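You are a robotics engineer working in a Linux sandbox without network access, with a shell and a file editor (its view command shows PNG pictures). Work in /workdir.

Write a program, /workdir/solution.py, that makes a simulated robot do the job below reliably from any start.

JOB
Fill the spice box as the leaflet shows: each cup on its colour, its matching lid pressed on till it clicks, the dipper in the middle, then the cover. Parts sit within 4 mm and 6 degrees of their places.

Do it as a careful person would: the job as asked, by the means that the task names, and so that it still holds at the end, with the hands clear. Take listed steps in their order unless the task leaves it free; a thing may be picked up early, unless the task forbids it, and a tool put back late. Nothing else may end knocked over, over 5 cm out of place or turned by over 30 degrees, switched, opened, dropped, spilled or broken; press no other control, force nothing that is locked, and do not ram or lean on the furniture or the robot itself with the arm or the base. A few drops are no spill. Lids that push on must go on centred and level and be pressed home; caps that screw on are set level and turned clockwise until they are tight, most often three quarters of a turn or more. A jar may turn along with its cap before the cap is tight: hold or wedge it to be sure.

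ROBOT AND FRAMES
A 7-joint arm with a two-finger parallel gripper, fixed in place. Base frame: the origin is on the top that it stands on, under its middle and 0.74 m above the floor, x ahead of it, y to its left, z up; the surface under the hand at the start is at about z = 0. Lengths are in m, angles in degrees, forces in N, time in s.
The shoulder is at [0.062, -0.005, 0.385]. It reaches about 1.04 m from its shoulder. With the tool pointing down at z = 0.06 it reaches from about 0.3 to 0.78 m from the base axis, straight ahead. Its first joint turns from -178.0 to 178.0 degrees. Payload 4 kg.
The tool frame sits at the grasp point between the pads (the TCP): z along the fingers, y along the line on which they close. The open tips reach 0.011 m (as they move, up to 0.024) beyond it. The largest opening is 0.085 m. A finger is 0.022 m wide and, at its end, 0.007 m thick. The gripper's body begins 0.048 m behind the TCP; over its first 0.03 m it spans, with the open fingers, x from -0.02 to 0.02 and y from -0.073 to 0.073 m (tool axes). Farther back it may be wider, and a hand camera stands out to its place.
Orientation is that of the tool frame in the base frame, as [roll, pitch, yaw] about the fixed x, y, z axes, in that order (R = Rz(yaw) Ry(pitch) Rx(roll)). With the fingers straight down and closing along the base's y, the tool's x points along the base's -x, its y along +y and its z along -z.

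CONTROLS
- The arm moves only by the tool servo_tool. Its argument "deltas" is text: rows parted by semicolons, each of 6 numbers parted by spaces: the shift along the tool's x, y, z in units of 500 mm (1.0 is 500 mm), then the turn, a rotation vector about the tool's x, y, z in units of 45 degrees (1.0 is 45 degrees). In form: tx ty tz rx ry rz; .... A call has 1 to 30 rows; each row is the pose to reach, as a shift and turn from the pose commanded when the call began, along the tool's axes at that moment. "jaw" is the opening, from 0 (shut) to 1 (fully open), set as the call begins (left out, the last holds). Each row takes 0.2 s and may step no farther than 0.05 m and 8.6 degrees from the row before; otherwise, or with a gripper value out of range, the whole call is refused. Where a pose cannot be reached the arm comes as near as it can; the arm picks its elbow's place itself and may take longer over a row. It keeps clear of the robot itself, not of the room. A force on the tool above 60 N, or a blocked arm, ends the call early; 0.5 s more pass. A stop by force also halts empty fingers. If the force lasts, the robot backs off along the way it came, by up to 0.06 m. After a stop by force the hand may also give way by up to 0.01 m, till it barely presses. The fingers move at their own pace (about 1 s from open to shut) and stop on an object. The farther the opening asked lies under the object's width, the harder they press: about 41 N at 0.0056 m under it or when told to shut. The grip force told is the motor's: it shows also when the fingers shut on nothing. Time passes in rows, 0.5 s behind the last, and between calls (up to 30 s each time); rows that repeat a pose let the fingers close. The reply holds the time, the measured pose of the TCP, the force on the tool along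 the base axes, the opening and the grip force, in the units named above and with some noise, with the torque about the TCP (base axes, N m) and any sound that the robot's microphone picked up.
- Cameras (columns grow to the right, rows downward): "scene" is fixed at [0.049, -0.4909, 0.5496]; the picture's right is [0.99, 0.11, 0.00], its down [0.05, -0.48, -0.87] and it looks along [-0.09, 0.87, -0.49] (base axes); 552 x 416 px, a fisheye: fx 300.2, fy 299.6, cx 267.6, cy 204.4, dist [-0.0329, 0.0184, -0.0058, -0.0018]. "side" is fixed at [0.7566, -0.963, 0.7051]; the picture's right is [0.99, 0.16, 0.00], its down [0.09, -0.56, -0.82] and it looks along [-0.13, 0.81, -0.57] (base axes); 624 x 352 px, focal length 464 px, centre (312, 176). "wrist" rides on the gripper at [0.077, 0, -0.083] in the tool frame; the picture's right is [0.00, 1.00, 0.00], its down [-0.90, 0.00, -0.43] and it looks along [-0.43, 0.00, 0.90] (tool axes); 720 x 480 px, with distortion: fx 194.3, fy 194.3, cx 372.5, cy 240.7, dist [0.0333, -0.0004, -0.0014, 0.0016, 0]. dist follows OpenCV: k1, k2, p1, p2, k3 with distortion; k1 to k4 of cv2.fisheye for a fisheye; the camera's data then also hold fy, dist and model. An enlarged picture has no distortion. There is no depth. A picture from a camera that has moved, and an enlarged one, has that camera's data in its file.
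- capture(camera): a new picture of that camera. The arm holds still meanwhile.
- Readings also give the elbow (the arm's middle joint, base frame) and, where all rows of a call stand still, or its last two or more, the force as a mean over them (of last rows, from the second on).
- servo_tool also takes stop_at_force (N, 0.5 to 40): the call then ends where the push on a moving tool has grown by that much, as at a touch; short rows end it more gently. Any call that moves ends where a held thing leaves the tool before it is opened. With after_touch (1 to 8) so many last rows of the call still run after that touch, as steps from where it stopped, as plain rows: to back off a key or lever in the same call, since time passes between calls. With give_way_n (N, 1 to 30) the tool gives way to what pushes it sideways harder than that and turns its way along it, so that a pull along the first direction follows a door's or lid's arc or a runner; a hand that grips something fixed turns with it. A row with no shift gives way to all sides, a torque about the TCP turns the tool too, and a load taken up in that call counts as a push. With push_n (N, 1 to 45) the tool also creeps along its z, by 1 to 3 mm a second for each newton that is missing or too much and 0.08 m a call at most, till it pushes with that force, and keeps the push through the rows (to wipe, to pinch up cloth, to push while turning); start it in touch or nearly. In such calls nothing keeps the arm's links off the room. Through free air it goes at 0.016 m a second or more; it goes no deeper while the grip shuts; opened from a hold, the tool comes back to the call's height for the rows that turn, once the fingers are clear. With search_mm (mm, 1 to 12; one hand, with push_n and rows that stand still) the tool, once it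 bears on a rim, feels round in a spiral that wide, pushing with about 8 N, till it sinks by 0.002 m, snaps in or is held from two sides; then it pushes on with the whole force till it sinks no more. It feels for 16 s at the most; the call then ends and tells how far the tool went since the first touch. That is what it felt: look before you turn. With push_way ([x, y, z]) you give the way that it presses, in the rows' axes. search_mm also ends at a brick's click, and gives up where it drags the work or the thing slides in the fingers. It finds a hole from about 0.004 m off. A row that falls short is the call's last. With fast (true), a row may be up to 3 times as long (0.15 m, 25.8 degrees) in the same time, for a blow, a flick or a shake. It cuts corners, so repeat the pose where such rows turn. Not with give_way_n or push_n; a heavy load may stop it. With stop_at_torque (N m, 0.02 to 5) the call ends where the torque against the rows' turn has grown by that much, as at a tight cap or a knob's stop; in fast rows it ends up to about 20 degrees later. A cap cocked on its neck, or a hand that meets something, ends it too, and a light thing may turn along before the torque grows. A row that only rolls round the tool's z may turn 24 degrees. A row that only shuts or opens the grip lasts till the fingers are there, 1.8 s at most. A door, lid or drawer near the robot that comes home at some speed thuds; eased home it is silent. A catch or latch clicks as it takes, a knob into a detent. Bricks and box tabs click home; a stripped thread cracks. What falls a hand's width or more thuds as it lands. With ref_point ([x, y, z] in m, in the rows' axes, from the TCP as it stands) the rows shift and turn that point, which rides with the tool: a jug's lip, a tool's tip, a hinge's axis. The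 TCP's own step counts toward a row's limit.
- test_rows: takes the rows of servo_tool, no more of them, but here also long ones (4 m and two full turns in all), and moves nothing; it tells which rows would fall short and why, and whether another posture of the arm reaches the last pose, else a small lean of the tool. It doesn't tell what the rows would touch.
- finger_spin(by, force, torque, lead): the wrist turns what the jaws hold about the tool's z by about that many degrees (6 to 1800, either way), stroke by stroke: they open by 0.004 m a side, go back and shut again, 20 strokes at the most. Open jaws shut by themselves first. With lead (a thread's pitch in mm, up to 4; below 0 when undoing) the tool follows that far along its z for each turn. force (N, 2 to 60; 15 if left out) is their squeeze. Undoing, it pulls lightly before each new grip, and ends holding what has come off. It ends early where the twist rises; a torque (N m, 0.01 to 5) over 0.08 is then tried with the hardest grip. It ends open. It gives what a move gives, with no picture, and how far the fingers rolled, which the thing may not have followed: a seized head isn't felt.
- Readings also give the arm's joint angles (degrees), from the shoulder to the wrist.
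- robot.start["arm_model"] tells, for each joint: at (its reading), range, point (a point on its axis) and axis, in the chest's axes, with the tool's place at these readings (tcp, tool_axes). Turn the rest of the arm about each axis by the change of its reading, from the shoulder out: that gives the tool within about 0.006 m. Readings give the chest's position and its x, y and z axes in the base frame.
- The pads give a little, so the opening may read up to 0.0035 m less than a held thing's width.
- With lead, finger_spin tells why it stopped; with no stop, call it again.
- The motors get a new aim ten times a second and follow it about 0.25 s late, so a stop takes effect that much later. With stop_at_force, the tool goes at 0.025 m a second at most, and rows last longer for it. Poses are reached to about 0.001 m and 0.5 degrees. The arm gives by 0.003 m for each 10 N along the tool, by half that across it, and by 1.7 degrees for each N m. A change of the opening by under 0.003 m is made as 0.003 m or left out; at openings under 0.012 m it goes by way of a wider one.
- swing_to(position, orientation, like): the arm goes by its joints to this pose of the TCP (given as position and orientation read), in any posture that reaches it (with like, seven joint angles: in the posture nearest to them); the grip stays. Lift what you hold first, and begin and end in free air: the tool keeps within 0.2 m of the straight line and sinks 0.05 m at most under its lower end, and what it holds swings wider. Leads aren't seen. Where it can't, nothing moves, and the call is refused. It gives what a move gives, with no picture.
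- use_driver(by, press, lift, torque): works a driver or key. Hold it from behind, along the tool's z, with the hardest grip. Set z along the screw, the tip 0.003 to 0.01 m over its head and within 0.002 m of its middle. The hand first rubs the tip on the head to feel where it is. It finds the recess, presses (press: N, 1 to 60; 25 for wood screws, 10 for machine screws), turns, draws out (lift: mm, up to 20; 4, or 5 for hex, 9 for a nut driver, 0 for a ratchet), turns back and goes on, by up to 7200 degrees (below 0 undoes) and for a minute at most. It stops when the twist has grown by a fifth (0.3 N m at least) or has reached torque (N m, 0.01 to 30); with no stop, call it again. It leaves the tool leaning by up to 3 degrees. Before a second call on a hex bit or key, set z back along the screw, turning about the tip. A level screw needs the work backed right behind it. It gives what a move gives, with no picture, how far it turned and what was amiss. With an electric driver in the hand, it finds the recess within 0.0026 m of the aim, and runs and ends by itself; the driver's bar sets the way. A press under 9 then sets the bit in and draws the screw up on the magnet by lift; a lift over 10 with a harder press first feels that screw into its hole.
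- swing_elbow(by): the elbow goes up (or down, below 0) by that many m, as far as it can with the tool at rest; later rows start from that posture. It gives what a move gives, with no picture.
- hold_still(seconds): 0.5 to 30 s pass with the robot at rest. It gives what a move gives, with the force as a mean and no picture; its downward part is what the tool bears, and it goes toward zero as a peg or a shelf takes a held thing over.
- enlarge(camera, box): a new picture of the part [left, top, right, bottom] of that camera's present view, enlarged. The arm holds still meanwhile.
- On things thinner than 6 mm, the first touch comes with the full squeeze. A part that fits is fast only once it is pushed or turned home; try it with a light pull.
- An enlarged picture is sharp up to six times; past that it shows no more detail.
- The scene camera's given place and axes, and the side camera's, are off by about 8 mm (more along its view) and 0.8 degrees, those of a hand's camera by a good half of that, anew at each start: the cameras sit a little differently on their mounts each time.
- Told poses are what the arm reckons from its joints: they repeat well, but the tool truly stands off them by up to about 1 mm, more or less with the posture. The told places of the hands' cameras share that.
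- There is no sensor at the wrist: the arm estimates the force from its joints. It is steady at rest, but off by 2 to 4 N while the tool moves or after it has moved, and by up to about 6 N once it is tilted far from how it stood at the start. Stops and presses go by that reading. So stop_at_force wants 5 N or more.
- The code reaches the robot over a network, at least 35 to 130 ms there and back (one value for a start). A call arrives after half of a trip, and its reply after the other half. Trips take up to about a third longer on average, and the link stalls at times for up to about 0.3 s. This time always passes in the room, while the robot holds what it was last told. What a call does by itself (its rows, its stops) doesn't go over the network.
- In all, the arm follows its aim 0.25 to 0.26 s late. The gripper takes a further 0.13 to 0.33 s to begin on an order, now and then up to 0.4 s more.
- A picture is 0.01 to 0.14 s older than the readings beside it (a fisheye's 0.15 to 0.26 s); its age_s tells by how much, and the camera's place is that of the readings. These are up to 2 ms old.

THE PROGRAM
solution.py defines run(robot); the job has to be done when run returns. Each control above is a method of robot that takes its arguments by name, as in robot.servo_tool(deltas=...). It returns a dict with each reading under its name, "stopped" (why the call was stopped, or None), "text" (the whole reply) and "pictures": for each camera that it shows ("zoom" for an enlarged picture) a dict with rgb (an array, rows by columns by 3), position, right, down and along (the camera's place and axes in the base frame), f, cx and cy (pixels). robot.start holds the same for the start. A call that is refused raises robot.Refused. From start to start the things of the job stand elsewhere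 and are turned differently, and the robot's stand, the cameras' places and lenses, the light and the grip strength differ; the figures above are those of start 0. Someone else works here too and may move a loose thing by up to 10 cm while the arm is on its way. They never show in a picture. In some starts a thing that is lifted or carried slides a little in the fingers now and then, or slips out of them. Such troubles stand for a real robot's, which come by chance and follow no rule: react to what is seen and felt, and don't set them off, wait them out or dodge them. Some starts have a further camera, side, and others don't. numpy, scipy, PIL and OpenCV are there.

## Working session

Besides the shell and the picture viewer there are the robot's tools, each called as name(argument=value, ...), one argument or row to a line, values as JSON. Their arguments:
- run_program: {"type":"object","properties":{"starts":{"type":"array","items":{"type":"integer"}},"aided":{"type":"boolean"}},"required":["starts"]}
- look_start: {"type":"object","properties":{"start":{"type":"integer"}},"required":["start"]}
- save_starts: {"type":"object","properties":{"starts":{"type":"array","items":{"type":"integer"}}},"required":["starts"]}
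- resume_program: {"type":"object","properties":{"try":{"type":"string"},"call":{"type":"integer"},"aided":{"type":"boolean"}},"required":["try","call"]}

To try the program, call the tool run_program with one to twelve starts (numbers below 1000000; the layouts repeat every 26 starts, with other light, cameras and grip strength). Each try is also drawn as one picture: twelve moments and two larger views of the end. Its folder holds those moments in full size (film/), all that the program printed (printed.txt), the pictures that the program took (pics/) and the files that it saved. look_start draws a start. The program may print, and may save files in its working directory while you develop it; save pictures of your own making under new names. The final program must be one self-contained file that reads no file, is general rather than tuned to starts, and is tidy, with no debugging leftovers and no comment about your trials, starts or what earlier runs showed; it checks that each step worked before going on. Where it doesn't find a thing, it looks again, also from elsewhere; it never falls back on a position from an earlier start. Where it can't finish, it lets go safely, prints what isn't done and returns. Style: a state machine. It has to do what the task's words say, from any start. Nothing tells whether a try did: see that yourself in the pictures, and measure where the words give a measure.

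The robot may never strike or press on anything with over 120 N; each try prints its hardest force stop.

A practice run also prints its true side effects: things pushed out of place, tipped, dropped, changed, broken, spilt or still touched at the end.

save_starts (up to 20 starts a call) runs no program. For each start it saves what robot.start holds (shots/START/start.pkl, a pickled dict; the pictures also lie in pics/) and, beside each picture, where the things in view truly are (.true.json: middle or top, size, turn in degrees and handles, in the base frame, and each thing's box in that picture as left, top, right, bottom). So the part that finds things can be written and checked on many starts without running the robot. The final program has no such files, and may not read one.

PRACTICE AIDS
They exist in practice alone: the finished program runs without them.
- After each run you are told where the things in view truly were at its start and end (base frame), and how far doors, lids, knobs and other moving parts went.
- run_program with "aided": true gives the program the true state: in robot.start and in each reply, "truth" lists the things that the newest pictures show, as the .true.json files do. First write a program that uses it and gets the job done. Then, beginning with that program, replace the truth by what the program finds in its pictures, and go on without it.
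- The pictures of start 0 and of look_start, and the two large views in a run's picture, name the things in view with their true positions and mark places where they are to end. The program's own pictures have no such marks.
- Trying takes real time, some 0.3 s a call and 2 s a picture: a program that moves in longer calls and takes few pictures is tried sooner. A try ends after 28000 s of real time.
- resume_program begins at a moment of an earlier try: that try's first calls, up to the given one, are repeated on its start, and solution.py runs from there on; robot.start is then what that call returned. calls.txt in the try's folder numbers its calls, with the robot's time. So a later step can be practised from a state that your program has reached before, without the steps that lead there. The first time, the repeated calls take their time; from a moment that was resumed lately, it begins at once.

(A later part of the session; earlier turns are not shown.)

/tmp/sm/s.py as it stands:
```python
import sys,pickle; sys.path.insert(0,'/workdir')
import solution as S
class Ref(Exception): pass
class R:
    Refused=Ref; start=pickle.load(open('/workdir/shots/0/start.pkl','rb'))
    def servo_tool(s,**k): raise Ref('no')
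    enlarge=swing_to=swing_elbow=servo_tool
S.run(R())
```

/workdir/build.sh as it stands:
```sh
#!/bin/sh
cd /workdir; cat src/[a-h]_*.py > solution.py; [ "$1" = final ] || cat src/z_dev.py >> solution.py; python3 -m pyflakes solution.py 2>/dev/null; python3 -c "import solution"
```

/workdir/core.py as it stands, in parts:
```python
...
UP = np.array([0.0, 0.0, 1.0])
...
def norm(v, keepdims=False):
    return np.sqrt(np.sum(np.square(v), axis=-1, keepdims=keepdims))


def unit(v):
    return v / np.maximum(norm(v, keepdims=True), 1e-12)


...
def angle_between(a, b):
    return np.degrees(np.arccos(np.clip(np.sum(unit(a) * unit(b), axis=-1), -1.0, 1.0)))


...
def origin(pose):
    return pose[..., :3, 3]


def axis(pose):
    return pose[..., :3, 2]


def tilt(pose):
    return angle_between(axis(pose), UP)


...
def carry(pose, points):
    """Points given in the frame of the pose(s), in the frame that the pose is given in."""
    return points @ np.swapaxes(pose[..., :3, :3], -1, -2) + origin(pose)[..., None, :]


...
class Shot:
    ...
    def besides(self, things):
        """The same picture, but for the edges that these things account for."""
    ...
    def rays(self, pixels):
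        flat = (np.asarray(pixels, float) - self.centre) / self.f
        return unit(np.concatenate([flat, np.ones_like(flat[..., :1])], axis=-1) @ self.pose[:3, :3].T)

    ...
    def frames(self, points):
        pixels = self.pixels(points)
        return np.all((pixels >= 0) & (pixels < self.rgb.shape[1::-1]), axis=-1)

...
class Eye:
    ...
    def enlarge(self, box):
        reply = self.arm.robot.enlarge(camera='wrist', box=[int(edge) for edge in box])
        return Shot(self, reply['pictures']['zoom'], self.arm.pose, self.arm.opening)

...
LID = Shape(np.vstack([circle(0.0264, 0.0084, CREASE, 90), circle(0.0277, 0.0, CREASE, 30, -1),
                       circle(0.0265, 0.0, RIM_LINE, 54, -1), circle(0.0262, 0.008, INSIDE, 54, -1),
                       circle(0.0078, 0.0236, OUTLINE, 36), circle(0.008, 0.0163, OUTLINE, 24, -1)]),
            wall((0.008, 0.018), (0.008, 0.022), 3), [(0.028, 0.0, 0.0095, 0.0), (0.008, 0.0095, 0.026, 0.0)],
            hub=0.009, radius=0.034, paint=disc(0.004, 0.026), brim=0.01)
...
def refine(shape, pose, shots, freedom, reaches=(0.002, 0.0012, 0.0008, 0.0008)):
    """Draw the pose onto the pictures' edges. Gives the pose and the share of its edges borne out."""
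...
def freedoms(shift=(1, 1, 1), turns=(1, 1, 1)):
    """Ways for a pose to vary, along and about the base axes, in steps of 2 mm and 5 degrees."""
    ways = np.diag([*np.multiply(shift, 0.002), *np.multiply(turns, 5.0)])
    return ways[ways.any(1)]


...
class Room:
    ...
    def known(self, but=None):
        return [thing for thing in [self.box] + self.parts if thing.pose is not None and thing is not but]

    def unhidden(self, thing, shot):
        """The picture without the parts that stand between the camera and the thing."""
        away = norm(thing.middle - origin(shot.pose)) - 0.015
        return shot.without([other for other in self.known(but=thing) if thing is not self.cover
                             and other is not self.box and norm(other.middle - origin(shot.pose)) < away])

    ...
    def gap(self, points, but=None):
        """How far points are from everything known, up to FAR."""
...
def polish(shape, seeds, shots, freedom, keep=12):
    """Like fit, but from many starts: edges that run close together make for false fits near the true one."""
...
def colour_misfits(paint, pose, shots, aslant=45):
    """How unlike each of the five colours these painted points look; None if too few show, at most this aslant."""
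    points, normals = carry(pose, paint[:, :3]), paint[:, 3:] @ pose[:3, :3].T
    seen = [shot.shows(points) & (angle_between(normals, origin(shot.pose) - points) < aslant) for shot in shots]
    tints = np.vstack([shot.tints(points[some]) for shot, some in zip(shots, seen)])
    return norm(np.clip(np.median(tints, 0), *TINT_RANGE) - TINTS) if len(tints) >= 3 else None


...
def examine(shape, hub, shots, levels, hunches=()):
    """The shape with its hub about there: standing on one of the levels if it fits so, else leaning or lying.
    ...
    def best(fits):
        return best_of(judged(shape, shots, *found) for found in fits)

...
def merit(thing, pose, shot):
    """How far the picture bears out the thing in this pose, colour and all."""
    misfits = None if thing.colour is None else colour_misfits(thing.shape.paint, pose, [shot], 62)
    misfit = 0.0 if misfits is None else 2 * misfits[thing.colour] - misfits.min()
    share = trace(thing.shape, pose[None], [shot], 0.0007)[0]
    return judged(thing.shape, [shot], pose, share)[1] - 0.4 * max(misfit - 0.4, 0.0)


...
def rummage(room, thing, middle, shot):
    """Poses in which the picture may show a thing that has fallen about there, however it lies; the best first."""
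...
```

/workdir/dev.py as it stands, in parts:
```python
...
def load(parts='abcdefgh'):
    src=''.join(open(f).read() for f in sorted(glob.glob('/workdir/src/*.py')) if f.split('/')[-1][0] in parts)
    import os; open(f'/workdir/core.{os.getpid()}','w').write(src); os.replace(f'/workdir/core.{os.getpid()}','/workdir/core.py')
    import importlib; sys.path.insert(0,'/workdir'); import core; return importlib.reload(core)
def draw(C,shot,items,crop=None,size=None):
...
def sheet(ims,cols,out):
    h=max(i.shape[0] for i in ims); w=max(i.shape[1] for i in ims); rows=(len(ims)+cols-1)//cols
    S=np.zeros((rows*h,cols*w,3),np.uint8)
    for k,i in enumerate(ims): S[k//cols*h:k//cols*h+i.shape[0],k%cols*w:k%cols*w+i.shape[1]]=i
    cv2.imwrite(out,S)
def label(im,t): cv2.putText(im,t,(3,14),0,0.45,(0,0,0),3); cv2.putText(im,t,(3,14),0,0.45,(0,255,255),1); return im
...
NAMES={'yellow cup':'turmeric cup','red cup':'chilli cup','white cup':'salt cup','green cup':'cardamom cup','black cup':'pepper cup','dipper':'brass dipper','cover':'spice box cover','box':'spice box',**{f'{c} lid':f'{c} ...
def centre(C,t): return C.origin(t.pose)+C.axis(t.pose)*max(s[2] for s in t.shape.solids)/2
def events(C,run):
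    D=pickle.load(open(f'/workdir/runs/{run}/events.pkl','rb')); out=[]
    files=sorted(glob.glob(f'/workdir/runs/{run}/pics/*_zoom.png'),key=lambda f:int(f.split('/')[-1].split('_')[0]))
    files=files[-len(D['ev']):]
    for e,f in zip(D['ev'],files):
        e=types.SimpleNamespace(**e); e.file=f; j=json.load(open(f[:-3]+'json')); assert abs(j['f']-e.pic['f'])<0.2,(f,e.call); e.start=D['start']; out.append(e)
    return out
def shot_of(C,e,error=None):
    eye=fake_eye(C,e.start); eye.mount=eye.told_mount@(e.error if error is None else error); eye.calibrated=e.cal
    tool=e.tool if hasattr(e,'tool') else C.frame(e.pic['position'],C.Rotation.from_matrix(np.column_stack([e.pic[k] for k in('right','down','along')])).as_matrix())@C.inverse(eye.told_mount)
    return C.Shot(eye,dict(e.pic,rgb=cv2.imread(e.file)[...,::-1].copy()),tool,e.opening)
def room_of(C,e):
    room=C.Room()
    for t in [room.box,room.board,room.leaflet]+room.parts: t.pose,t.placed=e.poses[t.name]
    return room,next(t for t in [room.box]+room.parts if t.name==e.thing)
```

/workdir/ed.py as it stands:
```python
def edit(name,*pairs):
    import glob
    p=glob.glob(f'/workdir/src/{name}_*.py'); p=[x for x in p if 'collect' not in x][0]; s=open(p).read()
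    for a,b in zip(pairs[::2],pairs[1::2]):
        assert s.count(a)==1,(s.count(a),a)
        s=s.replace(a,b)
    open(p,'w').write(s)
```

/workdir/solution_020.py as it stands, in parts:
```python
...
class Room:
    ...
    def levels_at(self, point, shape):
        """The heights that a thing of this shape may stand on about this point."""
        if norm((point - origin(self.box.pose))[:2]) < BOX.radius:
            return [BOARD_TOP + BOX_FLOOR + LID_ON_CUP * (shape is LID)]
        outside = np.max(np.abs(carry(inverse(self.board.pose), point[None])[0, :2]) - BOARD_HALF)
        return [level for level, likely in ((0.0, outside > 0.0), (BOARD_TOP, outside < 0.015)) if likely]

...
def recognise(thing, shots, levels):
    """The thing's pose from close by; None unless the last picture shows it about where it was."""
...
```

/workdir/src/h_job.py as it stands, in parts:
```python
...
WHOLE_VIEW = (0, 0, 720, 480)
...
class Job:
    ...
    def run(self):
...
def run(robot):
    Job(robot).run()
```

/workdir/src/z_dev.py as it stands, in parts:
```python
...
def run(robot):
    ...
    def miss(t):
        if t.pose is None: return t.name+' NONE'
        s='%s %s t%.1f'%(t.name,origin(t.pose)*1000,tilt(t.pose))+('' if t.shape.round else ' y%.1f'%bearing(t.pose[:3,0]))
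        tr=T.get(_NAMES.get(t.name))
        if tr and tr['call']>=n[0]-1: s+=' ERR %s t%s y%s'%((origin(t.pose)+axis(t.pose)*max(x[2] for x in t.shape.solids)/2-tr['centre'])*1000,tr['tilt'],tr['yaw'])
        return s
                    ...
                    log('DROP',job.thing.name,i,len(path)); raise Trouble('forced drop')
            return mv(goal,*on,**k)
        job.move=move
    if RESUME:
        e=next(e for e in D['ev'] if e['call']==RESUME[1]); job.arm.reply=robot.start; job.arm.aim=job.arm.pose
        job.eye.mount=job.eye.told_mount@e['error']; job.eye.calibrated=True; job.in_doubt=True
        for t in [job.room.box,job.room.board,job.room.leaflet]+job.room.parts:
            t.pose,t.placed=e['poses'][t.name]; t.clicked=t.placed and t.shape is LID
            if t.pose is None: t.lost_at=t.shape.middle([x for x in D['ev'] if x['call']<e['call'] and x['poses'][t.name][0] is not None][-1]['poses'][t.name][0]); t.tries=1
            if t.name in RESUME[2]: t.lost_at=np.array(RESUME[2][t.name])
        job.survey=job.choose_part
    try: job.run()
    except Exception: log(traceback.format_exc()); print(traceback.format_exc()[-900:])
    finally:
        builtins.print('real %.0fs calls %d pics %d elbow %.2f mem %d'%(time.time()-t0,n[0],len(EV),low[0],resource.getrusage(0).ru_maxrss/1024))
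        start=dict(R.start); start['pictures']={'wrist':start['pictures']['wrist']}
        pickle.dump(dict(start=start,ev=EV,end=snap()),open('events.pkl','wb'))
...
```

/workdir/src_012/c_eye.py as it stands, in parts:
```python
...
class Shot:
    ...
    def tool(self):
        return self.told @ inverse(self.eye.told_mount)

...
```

```bash
cd /workdir; grep -v 'J#' runs/022_start22/log.txt | sed -n '/^#101 .*SEEK/,/^#144 /p' | grep 'examine\|APPROACH\|!!' | cut -c1-90 | head -20; python3 - <<'E'
from dev import *
C=load(); ims=[]
for e in events(C,'022_start22'):
    if e.state=='approach' and 105<e.call<125:
        s=shot_of(C,e); room,th=room_of(C,e); s=room.unhidden(th,s)
        print(e.call,C.refine(C.LID,th.pose,[s],0.5*C.SLIDES)[1],C.colour_misfits(C.LID.paint,th.pose,[s]))
        ims.append(label(draw(C,s,[(th.shape,th.pose,(255,0,255))],crop=(th.middle,0.042),size=260),str(e.call)))
sheet(ims[:4],4,'v/a.png')
E
```

```text
#107 1034s t=924 APPROACH [green lid]
      examine 1 [511.4 179.   29.6] t38.2 y-128 share 0.55
   !! Trouble('it is not where it was')
#114 1107s t=950 APPROACH [green lid]
      examine 1 [511.7 179.1  29.5] t36.8 y-121 share 0.55
   !! Trouble('it is not where it was')
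#121 1185s t=975 APPROACH [green lid]
      examine 1 [511.3 178.7  29.5] t37.5 y-108 share 0.56
   !! Trouble('it is not where it was')
#140 1347s t=1029 APPROACH [green lid]
      examine 1 [510.  174.5  37.4] t141.7 y-112 share 0.57
#142 1364s t=1036 APPROACH [green lid]
      examine 2 [509.7 175.2  35.7] t141.9 y-113 share 0.61
#144 1386s t=1043 APPROACH [green lid]
110 0.5162649684987926 None
116 0.5312384325013335 None
123 0.43398326470924803 None
```

View /workdir/v/a.png

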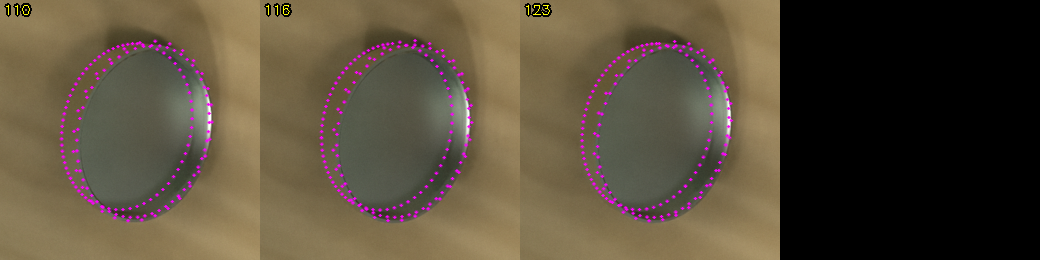

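```bash
cd /workdir; python3 - <<'E'
from ed import edit
edit('f','''def examine(shape, hub, shots, levels, hunches=()):''','''def examine(shape, hub, shots, levels, hunch=None):''',
'''    pose, share = best(polish(shape, seed[None], shots, freedoms()) for seed in [rough, *hunches])
''','''    pose, share = best([polish(shape, rough[None], shots, freedoms())])
    if hunch is not None:           # that it has turned over is believed only if it fits clearly better so
        kept = best([polish(shape, hunch[None], shots, freedoms())])
        if kept[1] > share - 0.1 * (angle_between(axis(kept[0]), axis(pose)) > 60):
            pose, share = kept
''','levels, [thing.pose])[0]','levels, thing.pose)[0]','shape), [pose])[0]','shape), pose)[0]')
E
cat > t55.py <<'E'
from dev import *
C=load(); from core import *
ims=[]
for run,name,stop in(('022_start22','green lid',54),('021_start14','red lid',86)):
  for e in events(C,run):
    if e.call<stop and e.pic['f']<800:
        s=shot_of(C,e); p=np.array(e.truth[NAMES[name]]['centre'])
        if not s.frames(p): continue
        room,th=room_of(C,e); w=s.besides(room.known()+[room.board]); true=pickle.load(open('updown_poses.pkl','rb'))['019'+run[3:]]
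        mid=origin(s.pose)+s.rays(np.array(s.rgb.shape[1::-1])/2)*0.35; mid[2]=0.03
        leads=rummage(room,th,mid,w)
        print(run,e.call,'true %.2f'%merit(th,refine(LID,true,[w],freedoms())[0],w),'asl %.0f'%angle_between(origin(s.pose)-p,UP),[('%.2f'%merit(th,l,w),round(tilt(l)),round(1000*norm(l[:2,3]-p[:2])),round(1000*room.gap(carry(l,LID.skin)).min())) for l in leads[:5]])
        ims.append(label(draw(C,s,[(LID,l,(255,0,255)) for l in leads[:3]],crop=(p,0.13),size=330),str(e.call)))
sheet(ims[:6],3,'v/a.png')
E
OMP_NUM_THREADS=1 python3 t55.py
```

```text
022_start22 26 true 0.36 asl 43 [('0.44', 113, 99, -9), ('0.44', 113, 88, -13), ('0.44', 111, 92, -12), ('0.44', 113, 87, -13), ('0.43', 113, 90, -11)]
022_start22 34 true 0.01 asl 48 [('0.59', 91, 271, -13), ('0.58', 89, 264, -11), ('0.57', 90, 264, -12), ('0.55', 88, 258, -8), ('0.52', 48, 104, -12)]
022_start22 51 true 0.51 asl 29 [('0.52', 160, 11, -12), ('0.49', 74, 192, -13), ('0.43', 78, 184, -22), ('0.42', 97, 88, -24), ('0.41', 69, 197, -27)]
021_start14 37 true 0.45 asl 41 [('0.51', 100, 203, -32), ('0.50', 120, 86, -18), ('0.50', 100, 201, -32), ('0.49', 93, 167, -10), ('0.48', 88, 2, -12)]
021_start14 59 true 0.50 asl 43 [('0.52', 93, 233, -19), ('0.50', 178, 5, -5), ('0.48', 123, 89, -13), ('0.48', 124, 96, -11), ('0.46', 64, 243, -50)]
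021_start14 85 true 0.79 asl 15 [('0.78', 179, 2, -9), ('0.51', 57, 231, -22), ('0.48', 46, 236, -44), ('0.45', 124, 230, -19), ('0.43', 130, 286, -22)]
```

```bash
cd /workdir; python3 - <<'E'
s=open('src/z_dev.py').read()
a=s.index("            if t.pose is None: t.lost_at="); b=s.index("        job.survey=job.choose_part")
s=s[:a]+"""            if t.pose is None:
                sh_=job.eye.enlarge(WHOLE_VIEW); c=origin(sh_.pose); t.lost_at=c+0.35*(sh_.tool[:3,:3]@unit(axis(job.eye.mount)+UP)); t.tries=1
"""+s[b:]
open('src/z_dev.py','w').write(s)
E
echo "('019_start1',245,{})" > resume.txt; rm only.txt; ./build.sh
```

```text
(no output)
```

resume_program(
  try="019_start1",
  call=245,
  aided=true,
)

```text
start 1: the program ran to its end; ended at 692 s after 47 calls; force stops 0; side effects: none; picture: runs/023_start1/film.png
truly, at the start (base frame, m): spice box middle [0.296, -0.054, 0.024], turned -46.0 degrees; chilli cup middle [0.803, 0.187, 0.021], turned 43.0 degrees; turmeric cup middle [0.463, 0.036, 0.033], turned 45.0 degrees; pepper cup middle [0.53, -0.052, 0.033], turned 125.0 degrees; cardamom cup middle [0.753, 0.129, 0.033], turned -163.0 degrees; salt cup middle [0.59, 0.033, 0.033], turned 45.0 degrees; brass dipper middle [0.637, 0.317, 0.03], turned 57.0 degrees; spice box cover middle [0.163, -0.264, 0.062], turned 45.0 degrees; red knobbed lid middle [0.432, 0.187, 0.025], turned -138.0 degrees; yellow knobbed lid middle [0.614, 0.131, 0.025], turned -46.0 degrees; black knobbed lid middle [0.51, 0.276, 0.025], turned 31.0 degrees; green knobbed lid middle [0.498, 0.124, 0.025], turned 74.0 degrees; white knobbed lid middle [0.384, 0.086, 0.025], turned 149.0 degrees
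truly, at the end (base frame, m): spice box middle [0.296, -0.054, 0.024], turned -46.0 degrees; chilli cup middle [0.341, -0.011, 0.045], turned 89.0 degrees; turmeric cup middle [0.352, -0.085, 0.045], turned 40.0 degrees; pepper cup middle [0.286, -0.115, 0.045], turned 80.0 degrees; cardamom cup middle [0.234, -0.062, 0.045], turned -59.0 degrees; salt cup middle [0.269, 0.003, 0.045], turned 28.0 degrees; brass dipper middle [0.296, -0.054, 0.054], turned -49.0 degrees; spice box cover middle [0.296, -0.054, 0.074], turned 104.0 degrees; red knobbed lid middle [0.341, -0.011, 0.072], turned -174.0 degrees; yellow knobbed lid middle [0.352, -0.085, 0.072], turned -81.0 degrees; black knobbed lid middle [0.286, -0.115, 0.072], turned -17.0 degrees; green knobbed lid middle [0.234, -0.062, 0.072], turned 42.0 degrees; white knobbed lid middle [0.269, 0.003, 0.072], turned 132.0 degrees; pale work board middle [0.375, -0.052, 0.006], turned -135.0 degrees; spice box leaflet middle [0.588, -0.221, 0.133], turned -138.0 degrees
truly, parts that move: light switch rocker turns from -7 (shut) to 7 (open) degrees: 7 at the start, 7 to 7 on the way, 7 at the end; door lever turns from 0 (shut) to 40 (open) degrees: -0 at the start, -0 to -0 on the way, -0 at the end
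The spice box is filled and covered.
real 476s calls 47 pics 14 elbow 0.64 mem 342
```

```bash
cd /workdir; rm resume.txt; cat > t56.py <<'E'
# old against new recognise on ordinary close views
import importlib.util,types
from dev import *
C=load(); old=types.ModuleType('old'); sys.modules['old']=old; exec(open('solution_020.py').read(),old.__dict__)
R={}
for run in sys.argv[1:]:
    for i,e in enumerate(events(C,run)):
        if e.state not in('approach','release') or i%2==hash(run[-1])%1 and 'cup' in e.thing: continue
        t=e.truth.get(NAMES[e.thing])
        if not t or t['call']<e.call-1: continue
        row=[]
        for M in(old,C):
            s=shot_of(M,e); room,th=room_of(M,e)
            if np.linalg.norm(centre(M,th)-t['centre'])>0.015 and th.shape.round: break
            if M is C: s=room.unhidden(th,s); th.lost_at=th.middle
            p=M.recognise(th,[s],room.levels_at(th.middle,th.shape))
            if p is None: row.append((99,99,0)); continue
            th.pose=p; row.append((1000*np.linalg.norm(centre(M,th)-t['centre']) if th.shape.round else 0,abs(M.tilt(p)-t['tilt']),M.refine(th.shape,p,[s],0.5*M.SLIDES)[1]))
        if len(row)==2:
            R.setdefault((e.thing.split()[-1],e.state),[]).append(row)
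            if row[1][0]>row[0][0]+1.5 or row[1][1]>row[0][1]+4 or row[1][2]<0.47: print(run,e.call,e.thing,e.state,np.round(row,2).tolist(),flush=True)
for k,v in R.items(): v=np.array(v); print(k,len(v),'err',np.median(v[:,:,0],0).round(2),'min share',v[:,:,2].min(0).round(2),'mean',v[:,:,2].mean(0).round(2))
E
(OMP_NUM_THREADS=1 timeout 570 python3 t56.py 016_start18 016_start23 016_start8 > o1.txt &  OMP_NUM_THREADS=1 timeout 570 python3 t56.py 019_start4 019_start24 > o2.txt; wait); cat o1.txt o2.txt
```

```text
('cup', 'release') 12 err [0.66 0.66] min share [0.68 0.68] mean [0.73 0.73]
('cup', 'approach') 4 err [0.88 0.88] min share [0.8 0.8] mean [0.82 0.82]
('lid', 'approach') 17 err [0.83 0.83] min share [0.75 0.75] mean [0.79 0.79]
('lid', 'release') 15 err [0.75 0.75] min share [0.74 0.74] mean [0.79 0.79]
('dipper', 'approach') 17 err [0. 0.] min share [0.61 0.61] mean [0.69 0.69]
('dipper', 'release') 3 err [0. 0.] min share [0.64 0.64] mean [0.65 0.65]
('cover', 'approach') 3 err [0.83 0.83] min share [0.75 0.75] mean [0.78 0.78]
('cover', 'release') 3 err [0.82 0.82] min share [0.78 0.78] mean [0.79 0.79]
('cup', 'approach') 8 err [1.83 1.83] min share [0.64 0.67] mean [0.76 0.77]
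('cup', 'release') 6 err [1.04 1.04] min share [0.55 0.55] mean [0.7 0.7]
('lid', 'approach') 21 err [1.33 1.33] min share [0.66 0.66] mean [0.78 0.78]
('lid', 'release') 10 err [1.05 1.05] min share [0.72 0.72] mean [0.78 0.78]
('dipper', 'approach') 12 err [0. 0.] min share [0.64 0.64] mean [0.69 0.69]
('dipper', 'release') 2 err [0. 0.] min share [0.66 0.66] mean [0.67 0.67]
('cover', 'approach') 8 err [1.02 1.02] min share [0.73 0.73] mean [0.77 0.77]
('cover', 'release') 2 err [1.03 1.03] min share [0.76 0.76] mean [0.79 0.79]
```

```bash
cd /workdir; cp drops_off.txt drops.txt; ./build.sh; awk 'length>120' src/[a-h]*.py; ls only.txt resume.txt 2>&1 | cut -c1-40; cd /tmp/sm && timeout 100 python3 s.py | tail -1
```

```text
ls: cannot access 'only.txt': No such fi
ls: cannot access 'resume.txt': No such 
real 0s calls 0 pics 0 elbow 1.00 mem 102
```

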